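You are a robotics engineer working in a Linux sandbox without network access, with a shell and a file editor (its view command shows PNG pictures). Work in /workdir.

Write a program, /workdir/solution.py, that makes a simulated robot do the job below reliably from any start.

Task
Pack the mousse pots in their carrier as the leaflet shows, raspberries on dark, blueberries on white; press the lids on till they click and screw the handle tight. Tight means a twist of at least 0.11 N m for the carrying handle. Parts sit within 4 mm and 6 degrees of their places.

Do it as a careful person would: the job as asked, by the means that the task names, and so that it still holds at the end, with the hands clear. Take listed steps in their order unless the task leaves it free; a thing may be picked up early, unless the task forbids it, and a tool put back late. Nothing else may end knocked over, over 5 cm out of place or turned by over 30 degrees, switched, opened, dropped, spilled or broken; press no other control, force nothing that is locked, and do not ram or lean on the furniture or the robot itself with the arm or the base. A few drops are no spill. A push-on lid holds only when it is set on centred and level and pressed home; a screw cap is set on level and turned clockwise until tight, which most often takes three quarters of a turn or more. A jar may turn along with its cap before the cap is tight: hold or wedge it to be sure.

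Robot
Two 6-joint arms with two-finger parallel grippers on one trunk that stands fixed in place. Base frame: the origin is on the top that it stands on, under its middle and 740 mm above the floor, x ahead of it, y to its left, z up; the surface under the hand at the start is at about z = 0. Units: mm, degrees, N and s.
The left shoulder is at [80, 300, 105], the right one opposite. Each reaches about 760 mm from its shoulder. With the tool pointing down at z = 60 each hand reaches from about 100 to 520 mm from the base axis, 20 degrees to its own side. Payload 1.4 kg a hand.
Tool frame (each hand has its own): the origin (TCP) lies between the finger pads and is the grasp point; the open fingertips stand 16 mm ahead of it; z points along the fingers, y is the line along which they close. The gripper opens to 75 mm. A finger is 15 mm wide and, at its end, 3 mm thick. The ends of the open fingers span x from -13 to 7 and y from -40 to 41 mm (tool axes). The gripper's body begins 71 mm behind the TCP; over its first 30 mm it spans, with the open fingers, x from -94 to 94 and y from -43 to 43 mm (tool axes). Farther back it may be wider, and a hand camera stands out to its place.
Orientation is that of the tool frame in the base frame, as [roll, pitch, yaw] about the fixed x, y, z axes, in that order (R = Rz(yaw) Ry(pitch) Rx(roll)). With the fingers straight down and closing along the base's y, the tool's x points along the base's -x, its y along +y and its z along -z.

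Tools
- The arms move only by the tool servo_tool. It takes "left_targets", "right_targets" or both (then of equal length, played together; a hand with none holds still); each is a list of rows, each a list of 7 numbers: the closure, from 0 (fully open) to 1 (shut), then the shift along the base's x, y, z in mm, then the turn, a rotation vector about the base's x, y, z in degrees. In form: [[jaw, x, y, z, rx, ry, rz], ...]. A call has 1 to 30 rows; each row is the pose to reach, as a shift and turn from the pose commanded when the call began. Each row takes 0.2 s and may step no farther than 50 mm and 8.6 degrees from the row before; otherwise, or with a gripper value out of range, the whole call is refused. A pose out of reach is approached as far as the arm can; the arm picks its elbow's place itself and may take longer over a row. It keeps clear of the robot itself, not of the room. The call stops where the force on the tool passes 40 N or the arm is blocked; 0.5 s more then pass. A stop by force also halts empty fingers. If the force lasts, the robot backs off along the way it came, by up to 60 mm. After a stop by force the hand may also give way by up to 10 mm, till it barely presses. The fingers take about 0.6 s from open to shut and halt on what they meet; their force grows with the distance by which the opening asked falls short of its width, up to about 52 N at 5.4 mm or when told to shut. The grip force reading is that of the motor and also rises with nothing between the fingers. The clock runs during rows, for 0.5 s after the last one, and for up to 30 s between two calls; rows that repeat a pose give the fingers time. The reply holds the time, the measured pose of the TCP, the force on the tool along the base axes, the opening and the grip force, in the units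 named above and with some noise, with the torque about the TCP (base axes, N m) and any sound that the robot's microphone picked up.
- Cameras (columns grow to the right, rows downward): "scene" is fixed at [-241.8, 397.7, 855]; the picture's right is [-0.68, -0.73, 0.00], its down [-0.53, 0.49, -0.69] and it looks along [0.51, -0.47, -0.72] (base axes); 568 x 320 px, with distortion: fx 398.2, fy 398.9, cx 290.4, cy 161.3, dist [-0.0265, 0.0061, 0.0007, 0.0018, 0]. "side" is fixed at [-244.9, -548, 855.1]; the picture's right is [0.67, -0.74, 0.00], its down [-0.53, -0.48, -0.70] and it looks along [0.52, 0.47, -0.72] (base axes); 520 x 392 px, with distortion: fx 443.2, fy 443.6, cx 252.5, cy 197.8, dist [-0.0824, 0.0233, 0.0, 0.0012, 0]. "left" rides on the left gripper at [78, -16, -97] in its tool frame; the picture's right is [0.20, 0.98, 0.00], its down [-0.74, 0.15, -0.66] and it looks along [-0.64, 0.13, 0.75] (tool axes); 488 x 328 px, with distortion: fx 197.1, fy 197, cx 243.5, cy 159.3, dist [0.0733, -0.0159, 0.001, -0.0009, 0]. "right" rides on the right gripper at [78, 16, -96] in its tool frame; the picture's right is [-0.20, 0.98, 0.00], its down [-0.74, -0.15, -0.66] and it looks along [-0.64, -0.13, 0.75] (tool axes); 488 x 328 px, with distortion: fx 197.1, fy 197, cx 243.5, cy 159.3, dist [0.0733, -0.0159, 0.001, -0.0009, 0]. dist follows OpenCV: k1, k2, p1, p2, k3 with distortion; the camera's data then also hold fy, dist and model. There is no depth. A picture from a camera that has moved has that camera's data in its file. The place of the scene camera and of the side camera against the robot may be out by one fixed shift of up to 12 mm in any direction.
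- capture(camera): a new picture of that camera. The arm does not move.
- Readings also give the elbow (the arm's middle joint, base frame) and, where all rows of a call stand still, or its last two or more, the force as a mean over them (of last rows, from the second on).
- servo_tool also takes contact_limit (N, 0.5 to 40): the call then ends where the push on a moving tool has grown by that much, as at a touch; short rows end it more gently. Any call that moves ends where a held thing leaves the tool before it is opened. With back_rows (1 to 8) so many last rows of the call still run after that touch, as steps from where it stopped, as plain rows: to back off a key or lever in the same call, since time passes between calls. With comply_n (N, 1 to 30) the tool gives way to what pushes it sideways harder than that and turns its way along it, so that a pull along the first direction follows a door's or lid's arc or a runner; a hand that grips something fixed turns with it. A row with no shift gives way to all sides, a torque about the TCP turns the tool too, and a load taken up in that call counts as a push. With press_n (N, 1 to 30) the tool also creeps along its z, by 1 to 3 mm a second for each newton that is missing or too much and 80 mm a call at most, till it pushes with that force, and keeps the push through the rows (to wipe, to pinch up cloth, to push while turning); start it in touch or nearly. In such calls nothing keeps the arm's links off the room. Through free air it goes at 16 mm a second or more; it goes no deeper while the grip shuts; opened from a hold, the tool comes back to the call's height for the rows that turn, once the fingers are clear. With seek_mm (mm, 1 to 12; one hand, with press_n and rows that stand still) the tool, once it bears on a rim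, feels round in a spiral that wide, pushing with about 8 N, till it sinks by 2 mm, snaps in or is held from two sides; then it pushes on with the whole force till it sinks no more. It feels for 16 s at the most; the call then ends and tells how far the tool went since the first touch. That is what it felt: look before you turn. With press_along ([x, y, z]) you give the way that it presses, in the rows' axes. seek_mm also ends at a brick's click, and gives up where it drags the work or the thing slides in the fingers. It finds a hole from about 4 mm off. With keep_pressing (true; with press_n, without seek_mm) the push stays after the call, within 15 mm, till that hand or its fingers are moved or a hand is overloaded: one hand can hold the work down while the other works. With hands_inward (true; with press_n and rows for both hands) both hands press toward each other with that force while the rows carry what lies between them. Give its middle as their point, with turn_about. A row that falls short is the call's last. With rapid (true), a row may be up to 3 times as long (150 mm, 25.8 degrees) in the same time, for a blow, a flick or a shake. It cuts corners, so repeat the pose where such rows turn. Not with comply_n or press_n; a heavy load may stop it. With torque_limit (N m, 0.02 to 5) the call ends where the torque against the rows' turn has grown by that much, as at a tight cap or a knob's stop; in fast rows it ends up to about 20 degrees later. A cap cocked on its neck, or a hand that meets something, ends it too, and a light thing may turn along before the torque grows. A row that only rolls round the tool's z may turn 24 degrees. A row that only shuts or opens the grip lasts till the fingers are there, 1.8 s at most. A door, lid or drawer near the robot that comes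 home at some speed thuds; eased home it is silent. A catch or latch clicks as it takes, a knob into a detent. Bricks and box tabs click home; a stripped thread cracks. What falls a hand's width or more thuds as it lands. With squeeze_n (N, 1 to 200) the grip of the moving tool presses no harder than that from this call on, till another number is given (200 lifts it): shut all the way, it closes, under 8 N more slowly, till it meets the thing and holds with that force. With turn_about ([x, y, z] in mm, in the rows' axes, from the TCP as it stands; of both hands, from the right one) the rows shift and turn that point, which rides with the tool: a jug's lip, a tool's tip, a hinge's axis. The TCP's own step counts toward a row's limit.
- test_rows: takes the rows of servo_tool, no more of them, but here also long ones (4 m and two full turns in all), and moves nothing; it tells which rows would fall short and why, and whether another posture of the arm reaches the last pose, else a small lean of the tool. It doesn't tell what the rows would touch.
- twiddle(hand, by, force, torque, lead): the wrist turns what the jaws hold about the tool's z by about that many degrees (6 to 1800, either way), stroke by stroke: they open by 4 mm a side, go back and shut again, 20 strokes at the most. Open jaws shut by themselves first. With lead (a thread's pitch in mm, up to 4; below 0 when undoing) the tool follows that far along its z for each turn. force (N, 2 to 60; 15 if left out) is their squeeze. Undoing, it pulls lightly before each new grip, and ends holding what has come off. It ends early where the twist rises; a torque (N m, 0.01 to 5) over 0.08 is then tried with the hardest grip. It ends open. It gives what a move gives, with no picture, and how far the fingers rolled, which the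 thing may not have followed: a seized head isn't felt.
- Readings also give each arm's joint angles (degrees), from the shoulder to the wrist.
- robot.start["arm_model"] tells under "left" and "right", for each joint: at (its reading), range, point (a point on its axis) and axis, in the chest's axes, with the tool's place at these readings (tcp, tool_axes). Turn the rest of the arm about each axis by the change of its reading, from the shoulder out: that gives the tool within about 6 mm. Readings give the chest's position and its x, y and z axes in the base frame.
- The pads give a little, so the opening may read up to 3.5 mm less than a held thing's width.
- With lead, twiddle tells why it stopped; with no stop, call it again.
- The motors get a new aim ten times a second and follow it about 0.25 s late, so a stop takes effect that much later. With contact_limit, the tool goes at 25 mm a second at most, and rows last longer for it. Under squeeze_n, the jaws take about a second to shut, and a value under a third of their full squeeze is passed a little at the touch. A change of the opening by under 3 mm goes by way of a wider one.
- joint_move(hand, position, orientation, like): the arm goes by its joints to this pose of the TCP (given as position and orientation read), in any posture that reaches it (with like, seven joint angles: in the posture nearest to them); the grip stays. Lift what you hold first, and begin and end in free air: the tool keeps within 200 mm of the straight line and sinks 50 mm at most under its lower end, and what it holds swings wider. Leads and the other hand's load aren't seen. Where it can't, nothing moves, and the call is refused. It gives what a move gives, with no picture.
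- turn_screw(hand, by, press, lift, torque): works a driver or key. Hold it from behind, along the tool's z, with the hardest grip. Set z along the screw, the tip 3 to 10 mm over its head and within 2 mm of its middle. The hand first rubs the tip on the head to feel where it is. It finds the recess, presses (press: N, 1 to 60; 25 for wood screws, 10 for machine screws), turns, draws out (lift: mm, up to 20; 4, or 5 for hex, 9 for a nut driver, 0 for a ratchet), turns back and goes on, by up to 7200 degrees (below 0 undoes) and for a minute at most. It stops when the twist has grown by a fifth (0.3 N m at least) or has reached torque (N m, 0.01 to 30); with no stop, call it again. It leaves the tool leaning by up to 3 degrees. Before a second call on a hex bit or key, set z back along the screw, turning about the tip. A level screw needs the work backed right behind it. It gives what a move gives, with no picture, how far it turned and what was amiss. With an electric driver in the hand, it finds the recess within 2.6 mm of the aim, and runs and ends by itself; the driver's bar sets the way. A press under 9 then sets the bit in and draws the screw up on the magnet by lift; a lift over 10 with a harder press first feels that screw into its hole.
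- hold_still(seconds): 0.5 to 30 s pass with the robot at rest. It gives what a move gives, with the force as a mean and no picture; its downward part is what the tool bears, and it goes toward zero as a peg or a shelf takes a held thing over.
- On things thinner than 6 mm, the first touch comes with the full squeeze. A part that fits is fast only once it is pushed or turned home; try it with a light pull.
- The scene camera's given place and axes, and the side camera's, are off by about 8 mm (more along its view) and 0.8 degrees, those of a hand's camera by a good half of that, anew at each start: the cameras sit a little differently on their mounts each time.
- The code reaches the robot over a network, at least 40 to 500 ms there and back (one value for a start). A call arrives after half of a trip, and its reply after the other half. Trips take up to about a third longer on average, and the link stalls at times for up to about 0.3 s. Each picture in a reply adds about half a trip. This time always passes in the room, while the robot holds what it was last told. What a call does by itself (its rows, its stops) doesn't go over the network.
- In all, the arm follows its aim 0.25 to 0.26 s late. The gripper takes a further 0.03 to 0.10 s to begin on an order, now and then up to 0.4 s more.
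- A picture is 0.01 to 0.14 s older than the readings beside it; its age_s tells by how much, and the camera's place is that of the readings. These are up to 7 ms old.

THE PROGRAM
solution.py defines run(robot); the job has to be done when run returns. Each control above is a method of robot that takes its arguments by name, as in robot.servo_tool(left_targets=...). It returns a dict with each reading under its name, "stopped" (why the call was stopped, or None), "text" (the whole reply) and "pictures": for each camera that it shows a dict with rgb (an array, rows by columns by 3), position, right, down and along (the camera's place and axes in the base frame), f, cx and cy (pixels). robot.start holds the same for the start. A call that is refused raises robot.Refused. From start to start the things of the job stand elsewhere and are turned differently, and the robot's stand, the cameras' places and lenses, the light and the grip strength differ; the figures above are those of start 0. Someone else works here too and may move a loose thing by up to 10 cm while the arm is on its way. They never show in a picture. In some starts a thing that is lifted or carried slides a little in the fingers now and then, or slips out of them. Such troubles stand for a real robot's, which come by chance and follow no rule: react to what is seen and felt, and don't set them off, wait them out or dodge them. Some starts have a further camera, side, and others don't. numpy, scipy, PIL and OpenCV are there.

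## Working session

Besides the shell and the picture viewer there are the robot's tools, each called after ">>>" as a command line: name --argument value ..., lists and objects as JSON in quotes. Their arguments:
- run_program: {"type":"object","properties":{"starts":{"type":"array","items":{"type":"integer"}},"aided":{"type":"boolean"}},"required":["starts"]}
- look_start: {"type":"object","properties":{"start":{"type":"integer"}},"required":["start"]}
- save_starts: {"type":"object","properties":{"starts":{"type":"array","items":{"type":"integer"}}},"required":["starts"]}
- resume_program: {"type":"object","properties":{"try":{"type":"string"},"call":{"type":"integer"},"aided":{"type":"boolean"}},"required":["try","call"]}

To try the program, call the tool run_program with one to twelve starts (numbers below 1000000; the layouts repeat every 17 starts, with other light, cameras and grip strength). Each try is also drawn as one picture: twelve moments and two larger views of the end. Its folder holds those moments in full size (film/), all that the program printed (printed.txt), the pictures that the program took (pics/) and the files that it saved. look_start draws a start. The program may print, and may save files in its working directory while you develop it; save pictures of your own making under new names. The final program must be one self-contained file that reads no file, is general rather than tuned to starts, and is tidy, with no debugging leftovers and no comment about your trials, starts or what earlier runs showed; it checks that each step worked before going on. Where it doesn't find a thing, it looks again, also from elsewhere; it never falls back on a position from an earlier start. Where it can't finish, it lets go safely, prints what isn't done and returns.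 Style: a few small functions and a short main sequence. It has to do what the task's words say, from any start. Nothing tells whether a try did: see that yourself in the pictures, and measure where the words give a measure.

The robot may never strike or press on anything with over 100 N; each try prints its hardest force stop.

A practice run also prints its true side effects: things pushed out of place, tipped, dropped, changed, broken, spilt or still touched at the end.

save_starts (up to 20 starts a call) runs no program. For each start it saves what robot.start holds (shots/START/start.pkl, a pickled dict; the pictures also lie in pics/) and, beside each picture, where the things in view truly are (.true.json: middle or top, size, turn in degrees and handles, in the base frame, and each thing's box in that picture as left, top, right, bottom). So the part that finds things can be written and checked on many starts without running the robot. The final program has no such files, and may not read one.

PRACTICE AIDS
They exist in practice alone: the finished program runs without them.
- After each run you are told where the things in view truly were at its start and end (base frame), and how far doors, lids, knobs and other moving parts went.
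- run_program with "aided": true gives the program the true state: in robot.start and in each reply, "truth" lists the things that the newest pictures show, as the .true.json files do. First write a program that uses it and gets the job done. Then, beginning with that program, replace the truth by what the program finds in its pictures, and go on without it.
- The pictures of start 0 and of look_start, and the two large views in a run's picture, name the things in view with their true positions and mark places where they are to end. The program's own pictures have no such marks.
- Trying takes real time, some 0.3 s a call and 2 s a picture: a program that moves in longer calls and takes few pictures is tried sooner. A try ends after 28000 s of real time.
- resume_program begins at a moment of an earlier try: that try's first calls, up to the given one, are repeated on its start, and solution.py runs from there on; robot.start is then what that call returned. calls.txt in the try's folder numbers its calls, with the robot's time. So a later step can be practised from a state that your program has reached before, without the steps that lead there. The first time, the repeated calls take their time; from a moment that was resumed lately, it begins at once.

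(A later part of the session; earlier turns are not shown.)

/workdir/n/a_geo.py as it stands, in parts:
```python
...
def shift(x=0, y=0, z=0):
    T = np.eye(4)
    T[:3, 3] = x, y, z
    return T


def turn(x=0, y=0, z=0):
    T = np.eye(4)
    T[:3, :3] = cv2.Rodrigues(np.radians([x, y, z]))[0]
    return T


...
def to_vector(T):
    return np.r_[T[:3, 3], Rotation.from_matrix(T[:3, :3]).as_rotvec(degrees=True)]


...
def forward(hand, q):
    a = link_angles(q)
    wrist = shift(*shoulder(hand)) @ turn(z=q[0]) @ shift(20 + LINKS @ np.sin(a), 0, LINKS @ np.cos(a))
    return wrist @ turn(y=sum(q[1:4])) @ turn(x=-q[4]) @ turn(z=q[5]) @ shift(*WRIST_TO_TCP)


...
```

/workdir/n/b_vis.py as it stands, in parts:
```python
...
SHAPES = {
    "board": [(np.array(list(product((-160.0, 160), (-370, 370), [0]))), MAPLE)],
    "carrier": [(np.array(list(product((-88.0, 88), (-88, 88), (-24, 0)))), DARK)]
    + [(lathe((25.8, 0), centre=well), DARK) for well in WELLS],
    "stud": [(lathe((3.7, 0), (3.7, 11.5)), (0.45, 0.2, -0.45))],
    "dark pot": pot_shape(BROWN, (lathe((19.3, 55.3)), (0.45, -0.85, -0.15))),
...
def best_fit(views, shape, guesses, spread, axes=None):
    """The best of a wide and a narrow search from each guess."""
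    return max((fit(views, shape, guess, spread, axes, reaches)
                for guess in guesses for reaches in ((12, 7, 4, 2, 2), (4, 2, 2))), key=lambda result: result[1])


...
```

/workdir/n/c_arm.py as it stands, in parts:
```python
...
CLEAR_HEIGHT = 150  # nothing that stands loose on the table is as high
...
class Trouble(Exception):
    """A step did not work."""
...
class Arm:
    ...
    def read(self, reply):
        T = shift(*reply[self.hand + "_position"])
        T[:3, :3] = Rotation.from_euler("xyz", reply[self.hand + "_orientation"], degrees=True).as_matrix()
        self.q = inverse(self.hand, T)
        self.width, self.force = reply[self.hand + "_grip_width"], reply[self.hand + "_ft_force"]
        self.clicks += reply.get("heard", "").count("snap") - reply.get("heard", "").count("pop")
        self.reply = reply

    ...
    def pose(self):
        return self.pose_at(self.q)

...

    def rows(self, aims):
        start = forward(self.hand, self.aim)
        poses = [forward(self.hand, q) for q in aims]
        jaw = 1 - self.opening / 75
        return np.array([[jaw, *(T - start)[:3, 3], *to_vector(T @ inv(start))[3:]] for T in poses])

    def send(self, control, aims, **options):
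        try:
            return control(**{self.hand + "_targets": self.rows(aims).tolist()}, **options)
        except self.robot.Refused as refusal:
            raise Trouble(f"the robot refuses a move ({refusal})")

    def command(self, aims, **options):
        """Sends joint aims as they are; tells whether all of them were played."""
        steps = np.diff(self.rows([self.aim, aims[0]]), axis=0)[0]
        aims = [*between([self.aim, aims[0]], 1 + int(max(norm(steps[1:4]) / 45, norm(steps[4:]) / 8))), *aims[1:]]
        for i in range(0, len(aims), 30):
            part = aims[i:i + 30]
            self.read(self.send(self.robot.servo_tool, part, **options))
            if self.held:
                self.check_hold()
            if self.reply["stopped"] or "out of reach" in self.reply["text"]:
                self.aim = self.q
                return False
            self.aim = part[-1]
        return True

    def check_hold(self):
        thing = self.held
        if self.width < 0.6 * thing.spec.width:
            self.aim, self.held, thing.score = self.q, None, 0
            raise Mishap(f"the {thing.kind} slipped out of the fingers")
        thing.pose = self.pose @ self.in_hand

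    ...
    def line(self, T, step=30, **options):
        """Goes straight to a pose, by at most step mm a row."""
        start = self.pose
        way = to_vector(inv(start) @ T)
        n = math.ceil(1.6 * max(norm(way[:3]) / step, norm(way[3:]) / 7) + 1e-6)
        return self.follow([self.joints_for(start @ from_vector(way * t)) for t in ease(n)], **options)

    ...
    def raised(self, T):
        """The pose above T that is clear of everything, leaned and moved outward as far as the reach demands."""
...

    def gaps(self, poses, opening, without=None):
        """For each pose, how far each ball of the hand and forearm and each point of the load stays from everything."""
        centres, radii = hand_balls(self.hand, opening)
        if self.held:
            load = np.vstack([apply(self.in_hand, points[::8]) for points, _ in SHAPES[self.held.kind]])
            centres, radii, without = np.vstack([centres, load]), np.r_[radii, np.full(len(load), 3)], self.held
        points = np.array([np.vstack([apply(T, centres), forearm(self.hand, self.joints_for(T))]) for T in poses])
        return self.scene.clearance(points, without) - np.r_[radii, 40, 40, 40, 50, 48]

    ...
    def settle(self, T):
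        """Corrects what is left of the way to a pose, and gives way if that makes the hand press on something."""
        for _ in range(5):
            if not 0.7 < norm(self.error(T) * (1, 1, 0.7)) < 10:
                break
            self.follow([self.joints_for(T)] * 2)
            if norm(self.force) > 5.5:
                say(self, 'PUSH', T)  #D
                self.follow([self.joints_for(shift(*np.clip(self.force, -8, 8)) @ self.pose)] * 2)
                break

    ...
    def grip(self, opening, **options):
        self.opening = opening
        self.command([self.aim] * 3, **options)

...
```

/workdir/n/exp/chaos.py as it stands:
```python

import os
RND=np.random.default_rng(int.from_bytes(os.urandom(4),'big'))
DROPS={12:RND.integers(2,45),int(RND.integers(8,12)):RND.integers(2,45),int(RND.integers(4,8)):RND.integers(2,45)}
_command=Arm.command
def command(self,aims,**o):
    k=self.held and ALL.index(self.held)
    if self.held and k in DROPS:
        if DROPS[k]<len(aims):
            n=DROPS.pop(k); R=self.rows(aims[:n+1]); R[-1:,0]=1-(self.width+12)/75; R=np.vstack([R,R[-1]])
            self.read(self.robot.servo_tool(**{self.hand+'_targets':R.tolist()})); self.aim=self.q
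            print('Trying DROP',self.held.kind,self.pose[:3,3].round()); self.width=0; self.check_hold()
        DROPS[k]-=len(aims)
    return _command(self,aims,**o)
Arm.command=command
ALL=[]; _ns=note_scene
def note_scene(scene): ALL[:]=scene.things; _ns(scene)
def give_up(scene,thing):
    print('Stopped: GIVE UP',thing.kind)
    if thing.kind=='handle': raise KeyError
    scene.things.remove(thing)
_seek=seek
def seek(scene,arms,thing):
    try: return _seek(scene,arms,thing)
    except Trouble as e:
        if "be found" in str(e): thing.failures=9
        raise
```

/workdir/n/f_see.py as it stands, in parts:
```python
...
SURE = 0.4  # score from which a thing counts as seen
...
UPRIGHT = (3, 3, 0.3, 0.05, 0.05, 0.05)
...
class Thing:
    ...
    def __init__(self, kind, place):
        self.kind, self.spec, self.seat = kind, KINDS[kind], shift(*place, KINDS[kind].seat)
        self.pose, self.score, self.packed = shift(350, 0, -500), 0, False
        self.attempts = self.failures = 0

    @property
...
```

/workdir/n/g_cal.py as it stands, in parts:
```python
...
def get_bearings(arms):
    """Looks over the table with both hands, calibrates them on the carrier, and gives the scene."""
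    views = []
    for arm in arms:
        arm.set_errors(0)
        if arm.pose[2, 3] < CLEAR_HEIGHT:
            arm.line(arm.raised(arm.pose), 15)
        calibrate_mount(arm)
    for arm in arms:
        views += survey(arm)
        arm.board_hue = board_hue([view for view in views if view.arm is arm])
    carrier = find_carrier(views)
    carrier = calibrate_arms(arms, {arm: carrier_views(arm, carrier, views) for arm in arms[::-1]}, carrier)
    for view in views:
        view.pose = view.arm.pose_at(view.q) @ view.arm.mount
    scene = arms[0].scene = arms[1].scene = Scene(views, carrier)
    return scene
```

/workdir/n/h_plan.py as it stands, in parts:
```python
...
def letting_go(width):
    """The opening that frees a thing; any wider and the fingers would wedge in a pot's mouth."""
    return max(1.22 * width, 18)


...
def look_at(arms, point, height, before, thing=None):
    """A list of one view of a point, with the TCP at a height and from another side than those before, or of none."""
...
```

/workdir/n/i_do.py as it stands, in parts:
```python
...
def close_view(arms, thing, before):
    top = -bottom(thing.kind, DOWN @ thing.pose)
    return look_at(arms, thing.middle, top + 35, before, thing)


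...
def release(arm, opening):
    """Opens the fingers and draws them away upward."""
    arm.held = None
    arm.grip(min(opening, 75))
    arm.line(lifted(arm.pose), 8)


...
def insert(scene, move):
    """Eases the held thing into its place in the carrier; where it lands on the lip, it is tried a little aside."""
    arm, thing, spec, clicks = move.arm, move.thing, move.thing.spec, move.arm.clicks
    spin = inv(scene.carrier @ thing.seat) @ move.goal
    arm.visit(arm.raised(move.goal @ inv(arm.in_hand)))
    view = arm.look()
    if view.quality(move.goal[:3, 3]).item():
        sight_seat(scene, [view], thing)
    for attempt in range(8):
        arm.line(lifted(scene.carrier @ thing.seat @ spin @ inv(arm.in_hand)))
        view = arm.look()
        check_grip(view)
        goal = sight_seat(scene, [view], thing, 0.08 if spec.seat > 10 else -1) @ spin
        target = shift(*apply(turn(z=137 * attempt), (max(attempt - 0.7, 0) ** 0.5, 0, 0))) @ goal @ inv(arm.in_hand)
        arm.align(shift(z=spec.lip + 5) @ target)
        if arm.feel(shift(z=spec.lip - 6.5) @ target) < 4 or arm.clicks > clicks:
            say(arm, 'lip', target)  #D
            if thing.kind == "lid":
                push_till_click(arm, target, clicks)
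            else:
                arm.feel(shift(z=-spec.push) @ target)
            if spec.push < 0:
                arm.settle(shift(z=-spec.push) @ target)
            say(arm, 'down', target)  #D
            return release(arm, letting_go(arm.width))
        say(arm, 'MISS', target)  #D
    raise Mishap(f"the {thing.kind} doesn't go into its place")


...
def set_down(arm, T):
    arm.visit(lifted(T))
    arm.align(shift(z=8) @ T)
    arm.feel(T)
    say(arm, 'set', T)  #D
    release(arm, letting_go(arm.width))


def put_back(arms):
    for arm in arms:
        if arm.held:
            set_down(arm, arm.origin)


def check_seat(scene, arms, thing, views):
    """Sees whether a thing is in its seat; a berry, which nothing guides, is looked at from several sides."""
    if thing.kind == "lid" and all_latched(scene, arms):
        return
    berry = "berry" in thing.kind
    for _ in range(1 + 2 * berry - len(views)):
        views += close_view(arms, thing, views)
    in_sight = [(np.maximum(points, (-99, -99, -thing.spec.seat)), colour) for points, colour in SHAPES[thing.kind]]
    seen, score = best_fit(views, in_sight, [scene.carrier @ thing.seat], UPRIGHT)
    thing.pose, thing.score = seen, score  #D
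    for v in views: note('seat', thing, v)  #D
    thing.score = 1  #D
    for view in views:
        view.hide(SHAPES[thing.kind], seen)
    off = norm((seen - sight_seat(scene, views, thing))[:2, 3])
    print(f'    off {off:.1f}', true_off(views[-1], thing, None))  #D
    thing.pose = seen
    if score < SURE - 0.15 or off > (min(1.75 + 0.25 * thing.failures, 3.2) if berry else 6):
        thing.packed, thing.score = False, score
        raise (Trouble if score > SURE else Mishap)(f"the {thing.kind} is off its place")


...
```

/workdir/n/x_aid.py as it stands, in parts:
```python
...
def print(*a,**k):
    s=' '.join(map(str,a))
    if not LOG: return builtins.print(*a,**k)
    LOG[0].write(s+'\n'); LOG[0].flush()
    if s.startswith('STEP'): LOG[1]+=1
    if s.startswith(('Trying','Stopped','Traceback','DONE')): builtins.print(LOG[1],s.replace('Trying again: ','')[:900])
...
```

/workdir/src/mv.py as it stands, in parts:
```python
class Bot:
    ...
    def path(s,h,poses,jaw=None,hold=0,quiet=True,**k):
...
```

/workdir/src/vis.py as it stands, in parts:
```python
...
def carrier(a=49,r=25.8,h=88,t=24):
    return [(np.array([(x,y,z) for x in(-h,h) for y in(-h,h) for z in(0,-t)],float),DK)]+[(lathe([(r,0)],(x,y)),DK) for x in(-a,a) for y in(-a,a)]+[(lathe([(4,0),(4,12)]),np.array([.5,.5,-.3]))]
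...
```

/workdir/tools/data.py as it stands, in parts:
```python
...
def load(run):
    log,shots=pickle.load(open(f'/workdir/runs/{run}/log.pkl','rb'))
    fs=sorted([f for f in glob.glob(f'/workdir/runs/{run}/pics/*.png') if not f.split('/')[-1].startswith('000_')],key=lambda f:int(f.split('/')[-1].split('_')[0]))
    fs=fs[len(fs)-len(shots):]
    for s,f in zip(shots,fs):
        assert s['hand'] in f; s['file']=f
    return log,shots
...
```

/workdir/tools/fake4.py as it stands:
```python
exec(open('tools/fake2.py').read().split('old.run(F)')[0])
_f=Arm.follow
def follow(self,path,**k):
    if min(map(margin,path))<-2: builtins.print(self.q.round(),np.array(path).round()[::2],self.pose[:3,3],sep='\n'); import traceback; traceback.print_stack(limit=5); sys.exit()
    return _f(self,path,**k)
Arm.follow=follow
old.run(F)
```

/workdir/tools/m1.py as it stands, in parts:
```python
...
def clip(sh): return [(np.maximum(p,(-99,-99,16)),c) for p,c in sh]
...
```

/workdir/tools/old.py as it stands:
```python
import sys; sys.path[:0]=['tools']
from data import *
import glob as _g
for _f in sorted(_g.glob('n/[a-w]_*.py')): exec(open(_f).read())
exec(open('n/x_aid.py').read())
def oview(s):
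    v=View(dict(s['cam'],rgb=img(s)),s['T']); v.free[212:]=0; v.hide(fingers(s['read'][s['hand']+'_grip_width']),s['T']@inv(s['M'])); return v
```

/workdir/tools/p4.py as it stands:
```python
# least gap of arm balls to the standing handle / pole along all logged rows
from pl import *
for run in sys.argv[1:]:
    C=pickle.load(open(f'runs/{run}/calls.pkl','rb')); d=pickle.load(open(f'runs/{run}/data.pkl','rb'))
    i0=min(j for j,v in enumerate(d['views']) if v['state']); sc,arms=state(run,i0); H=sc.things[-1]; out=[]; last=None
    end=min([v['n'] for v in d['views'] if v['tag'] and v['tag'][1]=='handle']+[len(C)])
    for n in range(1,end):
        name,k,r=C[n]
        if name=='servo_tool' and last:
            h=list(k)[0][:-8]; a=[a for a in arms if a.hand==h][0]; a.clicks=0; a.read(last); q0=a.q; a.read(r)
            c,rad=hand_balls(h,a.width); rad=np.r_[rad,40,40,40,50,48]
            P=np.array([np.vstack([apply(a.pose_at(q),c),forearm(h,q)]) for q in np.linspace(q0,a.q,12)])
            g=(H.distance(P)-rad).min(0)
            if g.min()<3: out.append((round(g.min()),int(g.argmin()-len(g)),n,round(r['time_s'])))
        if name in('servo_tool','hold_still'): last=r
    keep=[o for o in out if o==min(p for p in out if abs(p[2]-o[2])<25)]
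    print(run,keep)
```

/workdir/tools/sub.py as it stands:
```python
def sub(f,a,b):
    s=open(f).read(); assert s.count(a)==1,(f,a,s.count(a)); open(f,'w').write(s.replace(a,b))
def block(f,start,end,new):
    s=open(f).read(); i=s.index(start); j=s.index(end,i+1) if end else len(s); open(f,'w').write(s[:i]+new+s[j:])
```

```bash
cd /workdir; export OMP_NUM_THREADS=1 OPENBLAS_NUM_THREADS=1; for s in 103 117 104; do grep -B7 -A1 "no clear way" runs/030_start$s/log.txt | grep "plan\|gripped\|set\|Trying\|hover" | sed 's/  */ /g' | cut -c1-170; done; cat > /tmp/t.py <<'E'
import pickle,re,sys
for s in (103,117,104):
    L=open(f'runs/030_start{s}/log.txt').read(); i=L.index('no clear way'); n=int(re.findall(r'#(\d+)',L[:i])[-1])
    C=pickle.load(open(f'runs/030_start{s}/calls.pkl','rb'))
    k=0
    for m in range(n,n+14):
        if C[m][0]=='test_rows' and k<3: print(s,m,C[m][2]['text'].replace('\n','|')[:200]); k+=1
    print([C[m][0][0] for m in range(n,n+20)])
E
python3 /tmp/t.py
```

```text
 plan right cost 9.6 lean -20 room 12 inset 2,1 goal [321. -81. 73.] tip 0 n 5 [ 58. 15. 99. 67. -20. -86.] [25. 22. 91. 74. 19. 66.]
 v143 hover [319.7 -83.9 85.2] T0.0 s0.68 
 v144 gripped [319.7 -83.9 85.2] T0.0 s0.68 
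Trying again: the right arm finds no clear way.
 plan right cost 12.0 lean -10 room 12 inset 2,1 goal [286. -11. 73.] tip 0 n 1 [ 42. 10. 101. 61. 10. 114.] [ 65. 23. 85. 71. -10. -73.]
 v90 hover [286.1 -14.4 84.6] T0.0 s0.71 
 v91 gripped [287.1 -14.1 84.6] T0.0 s0.71 
Trying again: the right arm finds no clear way.
 plan left cost 8.7 lean -25 room 22 inset 0,0 goal [ 292. -182. 23.] tip 0 n 26 [-12. -25. 141. 64. -4. -16.] [-77. 46. 61. 59. 21. 115.]
 v72 hover [167.3 257.4 34.8] T21.5 s0.89 
 v73 gripped [167.4 256.8 34.9] T21.5 s0.89 
Trying again: the left arm finds no clear way.
103 1000 right hand would fall short: row 25 (row 25: joint 4 at its end (1 is at the shoulder); short by 10.0 mm and 339.0 degrees; another posture of the arm reaches the last pose)
103 1001 right hand would fall short: row 16, 17, 18, 19, 20, 21, 22, 23, 24 (row 16: joint 4 at its end (1 is at the shoulder); short by 23.0 mm and 321.0 degrees; another posture of the arm reaches the last 
103 1002 right hand would fall short: row 18, 19, 20, 21, 22, 23, 24 (row 18: joint 4 at its end (1 is at the shoulder); short by 34.0 mm and 317.0 degrees; another posture of the arm reaches the last pose)
['s', 'h', 'c', 's', 't', 't', 't', 't', 't', 't', 't', 't', 't', 't', 's', 's', 's', 's', 's', 's']
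117 641 right hand would fall short: row 22, 23, 24, 25 (row 22: joint 6 at its end (1 is at the shoulder); short by 3.0 mm and 171.0 degrees; another posture of the arm reaches the last pose)
117 642 right hand would fall short: row 15, 16, 17, 18, 19, 20, 21, 22, 23, 24 (row 15: joint 6 at its end (1 is at the shoulder); short by 9.0 mm and 173.0 degrees; another posture of the arm reaches the la
117 643 right hand would fall short: row 18, 19, 20, 21, 22, 23, 24 (row 18: joint 6 at its end (1 is at the shoulder); short by 14.0 mm and 149.0 degrees; another posture of the arm reaches the last pose)
['s', 'h', 'c', 's', 't', 't', 't', 't', 't', 't', 't', 't', 't', 's', 's', 's', 's', 's', 't', 't']
104 691 left hand would fall short: row 16 (row 16: joint 4 at its end (1 is at the shoulder); short by 91.0 mm and 311.0 degrees; another posture of the arm reaches the last pose)
104 692 left hand would fall short: row 18 (row 18: joint 4 at its end (1 is at the shoulder); short by 59.0 mm and 311.0 degrees; another posture of the arm reaches the last pose)
104 693 left hand would fall short: row 20 (row 20: joint 4 at its end (1 is at the shoulder); short by 167.0 mm and 323.0 degrees; another posture of the arm reaches the last pose)
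['s', 'h', 'c', 's', 't', 't', 't', 't', 't', 't', 't', 's', 's', 's', 's', 's', 's', 't', 't', 's']
```

```bash
cd /workdir; export OMP_NUM_THREADS=1 OPENBLAS_NUM_THREADS=1; HIDE="carrier s\|  ! #\|gripped\|entry\| lip \|axis\| seen " W=140 ./lg 030_start103 5 | sed 's/ T0.0//; s/goal.* n [0-9]*//; s/ c 0//'
```

```text
STEP raspberry [ 49. -49.] 381
 plan left cost 3.2 lean 20 room 22 inset 0,0  [-30. -1. 125. 33. -2. -0.] [-39. 27. 77. 53. -2. -3.]
 v66 hover [328.2 147.2 25.7] s0.75 
 #419 t764 round [-0.2 0.3 -0.6 -0. 0. -0. ] F [-0.6, -0.5, 0.3] w 43.0
 #420 t767 grip [ 0.1 0.2 -0.8 0.3 -0.2 0. ] F [-0.2, 0.5, 0.2] w 20.9
 local s0.87 [410.26 19.8 72.22] 
 v69 held 0.66/0.63 [ 0.5 0.1 -0.6 -0. 0. 0. ] [410.5 20.3 126.6] T0.1 s0.75 
 local s0.82 [411.12 19.16 72.38] must
 #438 t792 down [ 0.4 0.5 1.4 0. -0.1 0.1] F [-1.2, 0.9, 0.6] w 20.9
 v72 seat [411. 18.2 83.5] s0.74 
 local s0.84 [411.2 21.44 73.04] 
 off 3.3 
Trying again: the raspberry is off its place.
 plan left cost 4.6 lean 25 room 8 inset 0,1  [-35. 28. 76. 58. -22. 51.] [-39. 22. 86. 44. -2. -2.]
 v79 hover [410.1 17.3 84.5] s0.73 
 #515 t934 round [ 0.9 -1.3 3.1 -0.4 -0.3 -0.1] F [0.3, -0.4, -0.2] w 29.0
 #516 t936 grip [ 0.4 -0.1 1.2 0.2 -0.1 0.2] F [0.0, 0.2, -0.3] w 20.6
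 local s0.86 [410.74 19.72 72.93] 
 v82 held 0.67/0.61 [ 0.3 -0.2 -1.4 0. 0. 0. ] [409.5 19.2 127.6] T0.3 s0.73 
 local s0.79 [411.24 19.35 72.81] must
 #534 t962 down [ 0.2 0. 2. -0.1 -0.1 -0. ] F [-0.2, 0.4, 1.0] w 20.6
 v85 seat [411.7 19. 83.7] s0.73 
 local s0.87 [411.49 21.36 72.81] 
 off 2.4 
Trying again: the raspberry is off its place.
 plan left cost 15.3 lean -15 room 12 inset 2,1  [-50. 36. 67. 74. 12. 89.] [-50. 33. 73. 69. 12. 97.]
 v92 hover [411.6 19.5 84.7] s0.55 
 #609 t1103 round [ 0.5 -0.7 1.6 -0. -0. -0.1] F [-0.7, 0.1, 2.3] w 33.3
 #610 t1105 grip [ 1.1 -1.2 0.3 -0.4 -0.2 -0.2] F [-0.3, -0.5, 1.2] w 20.3
 local s0.95 [411.72 23.36 73.41] 
 v95 held 0.57/0.47 [ 0.6 -0.3 -4.3 -0. 0. 0. ] [411.2 23.1 124.1] T0.2 s0.55 
 local s0.96 [412.13 23.52 73.14] must
 #628 t1129 down [ 0.3 0.5 0.7 -0. -0.1 0. ] F [-0.4, 0.7, -0.4] w 20.3
 v98 seat [412.6 25.2 83.7] s0.70 
 local s0.87 [411.54 23.02 73.36] 
 off 2.5 
Trying again: the raspberry is off its place.
 plan right cost 18.4 lean -30 room 12 inset 2,1  [28. 39. 69. 67. 30. 96.] [ 28. 34. 78. 59. 29. 104.]
 v105 hover [411.3 23.6 84.6] s0.66 
 #702 t1267 round [ 0.2 -0.6 0.8 -0.1 -0.1 0.1] F [-1.8, -0.8, -0.8] w 32.9
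 #703 t1269 grip [ 0.6 -0.6 1.1 0.1 -0.2 0.1] F [0.5, 0.0, 0.5] w 20.9
 v108 held 0.67/0.60 [ 0.4 -0.7 -4.5 -0. -0. -0. ] [413. 20.9 129.4] T0.1 s0.66 
 local s0.84 [411.23 22.28 73.61] must
 #726 t1299 down [-1.1 -0.5 1. -0.2 0.2 -0. ] F [0.0, 0.6, 0.0] w 20.9
 v111 seat [409.1 19.7 84. ] s0.73 
 local s0.83 [411.34 21.16 73.87] 
 off 2.6 
Trying again: the raspberry is off its place.
 plan left cost 7.3 lean -5 room 12 inset 2,1  [-46. 30. 73. 71. 2. 114.] [-46. 31. 72. 71. 2. 111.]
 v118 hover [408.4 18.7 84.1] s0.61 
 #807 t1444 round [ 0.8 -0.5 1.4 -0.3 -0.4 -0.1] F [1.8, -0.4, 3.3] w 32.1
 #808 t1447 grip [-1.3 -0.2 0.6 -0.3 0.3 -0.1] F [-0.7, 0.8, 1.4] w 20.4
 local s0.91 [412.86 23.44 73.39] 
 v121 held 0.55/0.39 [ 0.2 0.4 -4.7 0. -0. 0. ] [410.8 22.1 125. ] T0.3 s0.61 
 local s0.92 [413. 23.42 73.02] must
 #828 t1473 down [ 0.3 -0.1 0.5 -0.1 -0. 0.2] F [-1.1, -0.9, -1.7] w 20.4
 v124 seat [415.1 23.6 83.6] s0.71 
 local s0.88 [413.11 22.49 73.27] 
 off 2.3 
```

```bash
cd /workdir; grep -B5 -A9 "is none" runs/030_start115/log.txt | sed 's/  */ /g' | cut -c1-120; grep -h "MISS\|PRESS" runs/030*/log.txt | wc -l; for s in runs/030*; do awk '/^STEP/{k=$2} /MISS|PRESS|PUSH/{c[k" "$3]++} END{for(i in c)printf "%s:%d, ",i,c[i]; print ""}' $s/log.txt; done; grep -h "stroke [0-9]" runs/030*/log.txt | grep -v "\(0\.0[0-9]*\|0\.1[0-7]*\)\] \[" | sed 's/.*stroke//; s/\] \[.*/]/'
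```

```text
 off 0.9 
STEP blueberry [-49. -49.] 949
 v133 seen [ 202.8 -180.4 23.4] T0.0 s0.93 
 v134 seen [ 202.8 -180.4 23.4] T0.0 s0.31 
 v135 none [ 202.8 -180.4 23.4] T0.0 s0.15 
Trying again: what looked like a blueberry is none.
 carrier s0.76 [ 1.5 -1.9 -0. -0.3] | err 
 v138 seen [ 220.8 -128.6 23.4] T0.0 s0.92 
 v139 seen [ 221.3 -128.1 23.5] T0.0 s0.92 
 v140 seen [ 221.4 -128. 23.6] T0.0 s0.92 
 v141 seen [ 221.4 -129.1 24.3] T0.0 s0.92 
 v142 seen [ 221.1 -129.8 24.7] T0.0 s0.91 
 axis 0.26 0.07 0 0
 plan left cost 3.0 lean 35 room 22 inset 0,0 goal [ 360. -150. 73.] tip 0 n 25 [-69. 20. 105. 17. -6. 7.] [-57. 35. 69.
 v143 hover [ 222.9 -130.6 25.5] T0.0 s0.91 
25
white PUSH:1, white MISS:4, 


handle MISS:12, 

lid PRESS:1, white PUSH:1, 
handle PUSH:1, 
handle MISS:4, 
raspberry PUSH:1, lid MISS:4, 
 1085 [0.02, 0.04, 0.03, 0.03, 0.06, 0.03, 0.05, 0.04, 0.09, 0.22, 0.18]
 1110 [0.38, 0.29, 0.37]
 1080 [0.04, 0.03, 0.03, 0.02, 0.03, 0.02, 0.04, 0.1, 0.22]
 1110 [0.17, 0.24, 0.53, 0.47]
 1100 [0.4, 0.41]
 1105 [0.32, 0.4]
 1085 [0.01, 0.08, 0.04, 0.04, 0.06, 0.04, -0.05, 0.04, 0.07, 0.18, 0.28]
 1095 [0.34, 0.37]
 1085 [0.02, 0.03, -0.01, 0.02, 0.04, 0.0, 0.01, 0.01, 0.04, 0.27, 0.21]
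 1095 [0.3, 0.26]
 1085 [0.04, 0.03, 0.09, 0.0, 0.03, 0.03, 0.03, 0.0, 0.07, 0.18, 0.18]
 1110 [0.29, 0.49, 0.4]
 1085 [0.06, 0.09, 0.03, 0.02, 0.03, -0.02, 0.02, 0.01, 0.08, 0.23, 0.22]
 1090 [0.39]
```

```bash
cd /workdir; for s in 115 117; do grep -B9 -A10 "MISS" runs/030_start$s/log.txt | grep "MISS\|held\|local\| lip \|down\|seat\|plan\|push" | sed 's/  */ /g; s/ w .*//' | cut -c1-110; grep -B16 MISS runs/030_start$s/log.txt | grep "plan\|hover"; done
```

```text
 v182 held 0.72/0.72 [-0.1 0.3 0. 0. -0.1 -0. ] [397. -88.8 145.1] T0.4 s0.77 
 local s0.89 [396.22 -89.99 43.04] 
 #1307 t1797 MISS [ 1.5 1.6 9.5 0.8 -1.3 -0. ] F [1.4, 0.1, 1.8]
 v183 held 0.70/0.70 [ 0.1 0.1 -0.1 0. 0.2 0. ] [396.4 -88.8 143.5] T0.2 s0.77 
 local s0.90 [396.52 -90. 43.05] 
 #1313 t1803 MISS [ 0.9 0.2 9.3 0.5 -0.7 -0.1] F [-1.6, -1.0, -2.1]
 v184 held 0.73/0.73 [0.1 0. 0.2 0. 0. 0. ] [396.4 -88.9 146.2] T0.3 s0.77 
 local s0.94 [395.27 -90.09 42.93] 
 #1322 t1812 MISS [ 1. 0.6 9.9 0.4 -0.6 0. ] F [-0.2, -0.2, -0.9]
 v185 held 0.75/0.75 [0.1 0. 0.1 0. 0.2 0. ] [397.5 -87.9 148.2] T0.7 s0.77 
 local s0.90 [396.05 -89.97 43.13] 
 #1333 t1824 MISS [-0.4 0.7 9.5 0.3 -0.6 0.1] F [0.7, -0.4, -0.6]
 v186 held 0.73/0.73 [ 0.2 -0.2 -0.1 -0. 0. -0. ] [396.7 -88.5 145. ] T0.3 s0.77 
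 local s0.89 [397.46 -89.73 43.09] 
 #1338 t1829 lip [-0.9 0.2 1.8 0. -0. -0.1] F [1.5, 1.3, 0.3]
 #1339 t1830 down [-0.5 -0. 1.4 0.1 -0.1 -0.1] F [1.7, 0.7, 2.4]
 v187 seat [395.3 -89.8 100.1] T0.0 s0.57 
 local s0.00 [397.29 -88.66 43.03] 
 plan right cost 0.5 lean 20 room 22 inset 0,0 goal [397. -89.  43.] tip 0 n 5 [-37.  -8. 112.  54.  -2.   1.] [33. 17. 78. 62. -0. -3.]
  v179 hover [ 289.4 -468.9   72.4] T0.0 s0.77 
 local s0.82 [381.93 89.87 72.83] 
 v145 held 0.69/0.68 [-0.3 0.2 -0. -0. -2.7 0. ] [382.1 89.8 133.2] T0.1 s0.73 
 local s0.77 [382.3 90.69 72.77] must
 #1079 t1416 MISS [-0.4 -0.7 8.6 0.1 -0.5 0.1] F [-0.1, -0.7, 1.4]
 v146 held 0.69/0.65 [-0.4 -0.2 1.5 -0. -2. -0. ] [383.6 91.1 135.7] T0.8 s0.73 
 local s0.76 [383.43 89.43 72.84] must
 #1088 t1426 MISS [-0.9 0.3 8.5 0.2 -0.3 0. ] F [-0.2, 0.3, -0.3]
 v147 held 0.68/0.66 [-0.4 0.3 1.1 -0. -1.9 -0. ] [383.7 89.3 137. ] T0.5 s0.73 
 local s0.76 [384.06 89.14 72.84] must
 #1099 t1437 MISS [-0.4 0.6 8.7 0.5 -0.4 0. ] F [-0.1, -0.4, 0.0]
 v148 held 0.70/0.68 [-0.1 0.2 1.2 -0. -2.6 -0. ] [384.8 88.2 139.9] T1.1 s0.73 
 local s0.78 [384.16 88.8 72.77] must
 #1110 t1448 MISS [-1.1 -1.2 9.1 0.3 -0.1 0.1] F [0.6, 0.7, 0.0]
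 v149 held 0.70/0.69 [-0.6 -0. -1.2 -0. -1.9 -0. ] [385.1 87.3 140.1] T1.1 s0.73 
 local s0.76 [384.4 89.15 72.78] must
 #1120 t1459 lip [ 0. 0.3 3.5 0.2 -0.2 0.1] F [0.0, -0.2, 0.8]
 #1121 t1460 push 0 [ 0.3 0.3 3.7 0.2 -0.2 -0. ] F [-0.4, -0.3, 1.1]
 #1122 t1462 push 4 [ 0.2 0.1 2.3 0.3 -0.1 0. ] F [0.2, 1.2, 1.6]
 #1122 t1462 down [ 0.2 0.1 2.3 0.3 -0.1 0. ] F [0.2, 1.2, 1.6]
 plan right cost 3.0 lean 30 room 22 inset 0,0 goal [382.  89.  73.] tip 0 n 16 [ 23.  -8. 135.  20.  -2.   3.] [52. 31. 73. 42. -2.  5.]
  v142 hover [ 351.2 -180.3   30.9] T0.0 s0.73 
```

```bash
cd /workdir; export OMP_NUM_THREADS=1 OPENBLAS_NUM_THREADS=1; cat > /tmp/e.py <<'E'
import sys; sys.path.insert(0,'tools')
from sub import *
f='n/c_arm.py'
block(f,'    def rows(self','    def send(','''    def rows(self, aims):
        """Rows for joint aims; the rotation vectors run on beyond a half turn."""
        start, rows, last = forward(self.hand, self.aim), [], 0
        for q in aims:
            T = forward(self.hand, q)
            spin = to_vector(T @ inv(start))[3:]
            last = spin if norm(spin - last) < 200 else spin * (1 - 360 / norm(spin))
            rows.append([1 - self.opening / 75, *(T - start)[:3, 3], *last])
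        return np.array(rows)

''')
sub(f,'''            part = aims[i:i + 30]
            self.read(self.send(self.robot.servo_tool, part, **options))
            if self.held:
                self.check_hold()
''','''            part, leant = aims[i:i + 30], "leant" in self.reply["text"]
            self.read(self.send(self.robot.servo_tool, part, **options))
            if self.held:
                self.check_hold()
            if "leant" in self.reply["text"] and not leant:
                self.aim = part[-1]
                raise Trouble(f"the {self.hand} arm touches something")
''')
block(f,'            part, leant =','    def check_hold','''            part, was_free = aims[i:i + 30], "leant on" not in self.reply["text"]
            self.read(self.send(self.robot.servo_tool, part, **options))
            cut_short = self.reply["stopped"] or "out of reach" in self.reply["text"]
            self.aim = self.q if cut_short else part[-1]
            if self.held:
                self.check_hold()
            if was_free and "leant on" in self.reply["text"]:
                raise Trouble(f"the {self.hand} arm touches something")
            if cut_short:
                return False
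        return True

''')
sub(f,'''            self.aim, self.held, thing.score = self.q, None, 0
''','''            self.held = None
            thing.lose(self.pose[:2, 3])
''')
sub(f,'''    def gaps(self''','''    def rise(self):
        if self.pose[2, 3] < CLEAR_HEIGHT:
            self.line(self.raised(self.pose), 15)

    def gaps(self''')
sub('n/g_cal.py','''        if arm.pose[2, 3] < CLEAR_HEIGHT:
            arm.line(arm.raised(arm.pose), 15)
''','''        arm.rise()
''')
sub('n/f_see.py','''        self.pose, self.score, self.packed = shift(350, 0, -500), 0, False
        self.attempts = self.failures = 0
''','''        self.packed, self.attempts, self.failures = False, 0, 0
        self.lose((350, 0))

    def lose(self, xy):
        """Notes where to begin looking for the thing; till it is seen, it is kept out of the way under the table."""
        self.pose, self.score = shift(*xy, -500), 0
''')
f='n/i_do.py'
sub(f,'''    for _ in range(5):
        views += look_at(arms, scene.carrier[:3, 3], 220, views)
        if not views:
            break
''','''    for height in (200, 220, 180, 200, 180):
        views += look_at(arms, scene.carrier[:3, 3], height, views)
        if not views:
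            continue
''')
block(f,'def put_back(','def check_seat','''def free_hands(arms):
    """Puts what is carried back where it came from, and lifts the hands clear."""
    for arm in arms:
        if arm.held:
            set_down(arm, arm.origin)
        elif not arm.opening:
            arm.grip(letting_go(arm.width))
        arm.rise()


''')
s=open(f).read().replace('put_back(arms)','free_hands(arms)'); open(f,'w').write(s)
sub('n/h_plan.py','return max(1.22 * width, 18)','return np.clip(1.22 * width, 18, 75)')
sub(f,'arm.grip(min(opening, 75))','arm.grip(opening)')
block(f,'    berry = "berry" in thing.kind','    thing.pose, thing.score = seen, score  #D','''    berry, seats = "berry" in thing.kind, [scene.carrier @ thing.seat]
    in_sight = [(np.maximum(points, (-99, -99, -thing.spec.seat)), colour) for points, colour in SHAPES[thing.kind]]
    for _ in range(3 - len(views)):
        if berry or best_fit(views, in_sight, seats, UPRIGHT)[1] < SURE:
            views += close_view(arms, thing, views)
    seen, score = best_fit(views, in_sight, seats, UPRIGHT)
''')
sub(f,'"""Sees whether a thing is in its seat; a berry, which nothing guides, is looked at from several sides."""','"""Sees whether a thing is in its seat; from several sides if in doubt or if it is a berry, which nothing guides."""')
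sub(f,'for attempt in range(8):','for attempt in range(14):')
sub(f,'(max(attempt - 0.7, 0) ** 0.5, 0, 0)','(1.1 * max(attempt - 0.7, 0) ** 0.5, 0, 0)')
f='n/exp/chaos.py'
block(f,'DROPS=','_command=','DROPS={int(k):RND.integers(8,42) for k in [12,*RND.choice(4,2,False),*RND.choice(4,2,False)+8,RND.integers(4,8)]}\n')
E
python3 /tmp/e.py; ./mk; time python3 tools/fake4.py 11 | tail -3; ./mk chaos
```

```text
  File "<string>", line 57, in sight_seat
IndexError: list index out of range

real	1m21.340s
user	1m21.074s
sys	0m0.220s
```

```bash
cd /workdir; export OMP_NUM_THREADS=1 OPENBLAS_NUM_THREADS=1; sed -n 57p n/i_do.py; grep -n "fit" tools/fake2.py; python3 - <<'E'
import sys; sys.path.insert(0,'tools')
from old import *
print(best_fit([],SHAPES['lid'],[np.eye(4)],UPRIGHT)[1])
E
```

```text
    note_carrier(scene, seen, score, views[-1])  #D
27:old.get_bearings=gb; old.fit=lambda v,s,g,*a,**k:(g,.9); Scene.update=lambda s,v:None
0
```

```bash
cd /workdir; export OMP_NUM_THREADS=1 OPENBLAS_NUM_THREADS=1; sed -i 's/\*\*k:(g,.9);/**k:(g,.9*bool(v));/' tools/fake2.py; python3 tools/fake4.py 11 | tail -3; ./mk chaos; tail -27 solution.py | head -4
```

```text
14 the handle doesn't get tight.
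15 the handle doesn't get tight.
16 Stopped: the handle doesn't get tight. Not done: tightening the handle.

import os
RND=np.random.default_rng(int.from_bytes(os.urandom(4),'big'))
DROPS={int(k):RND.integers(8,42) for k in [12,*RND.choice(4,2,False),*RND.choice(4,2,False)+8,RND.integers(4,8)]}
```

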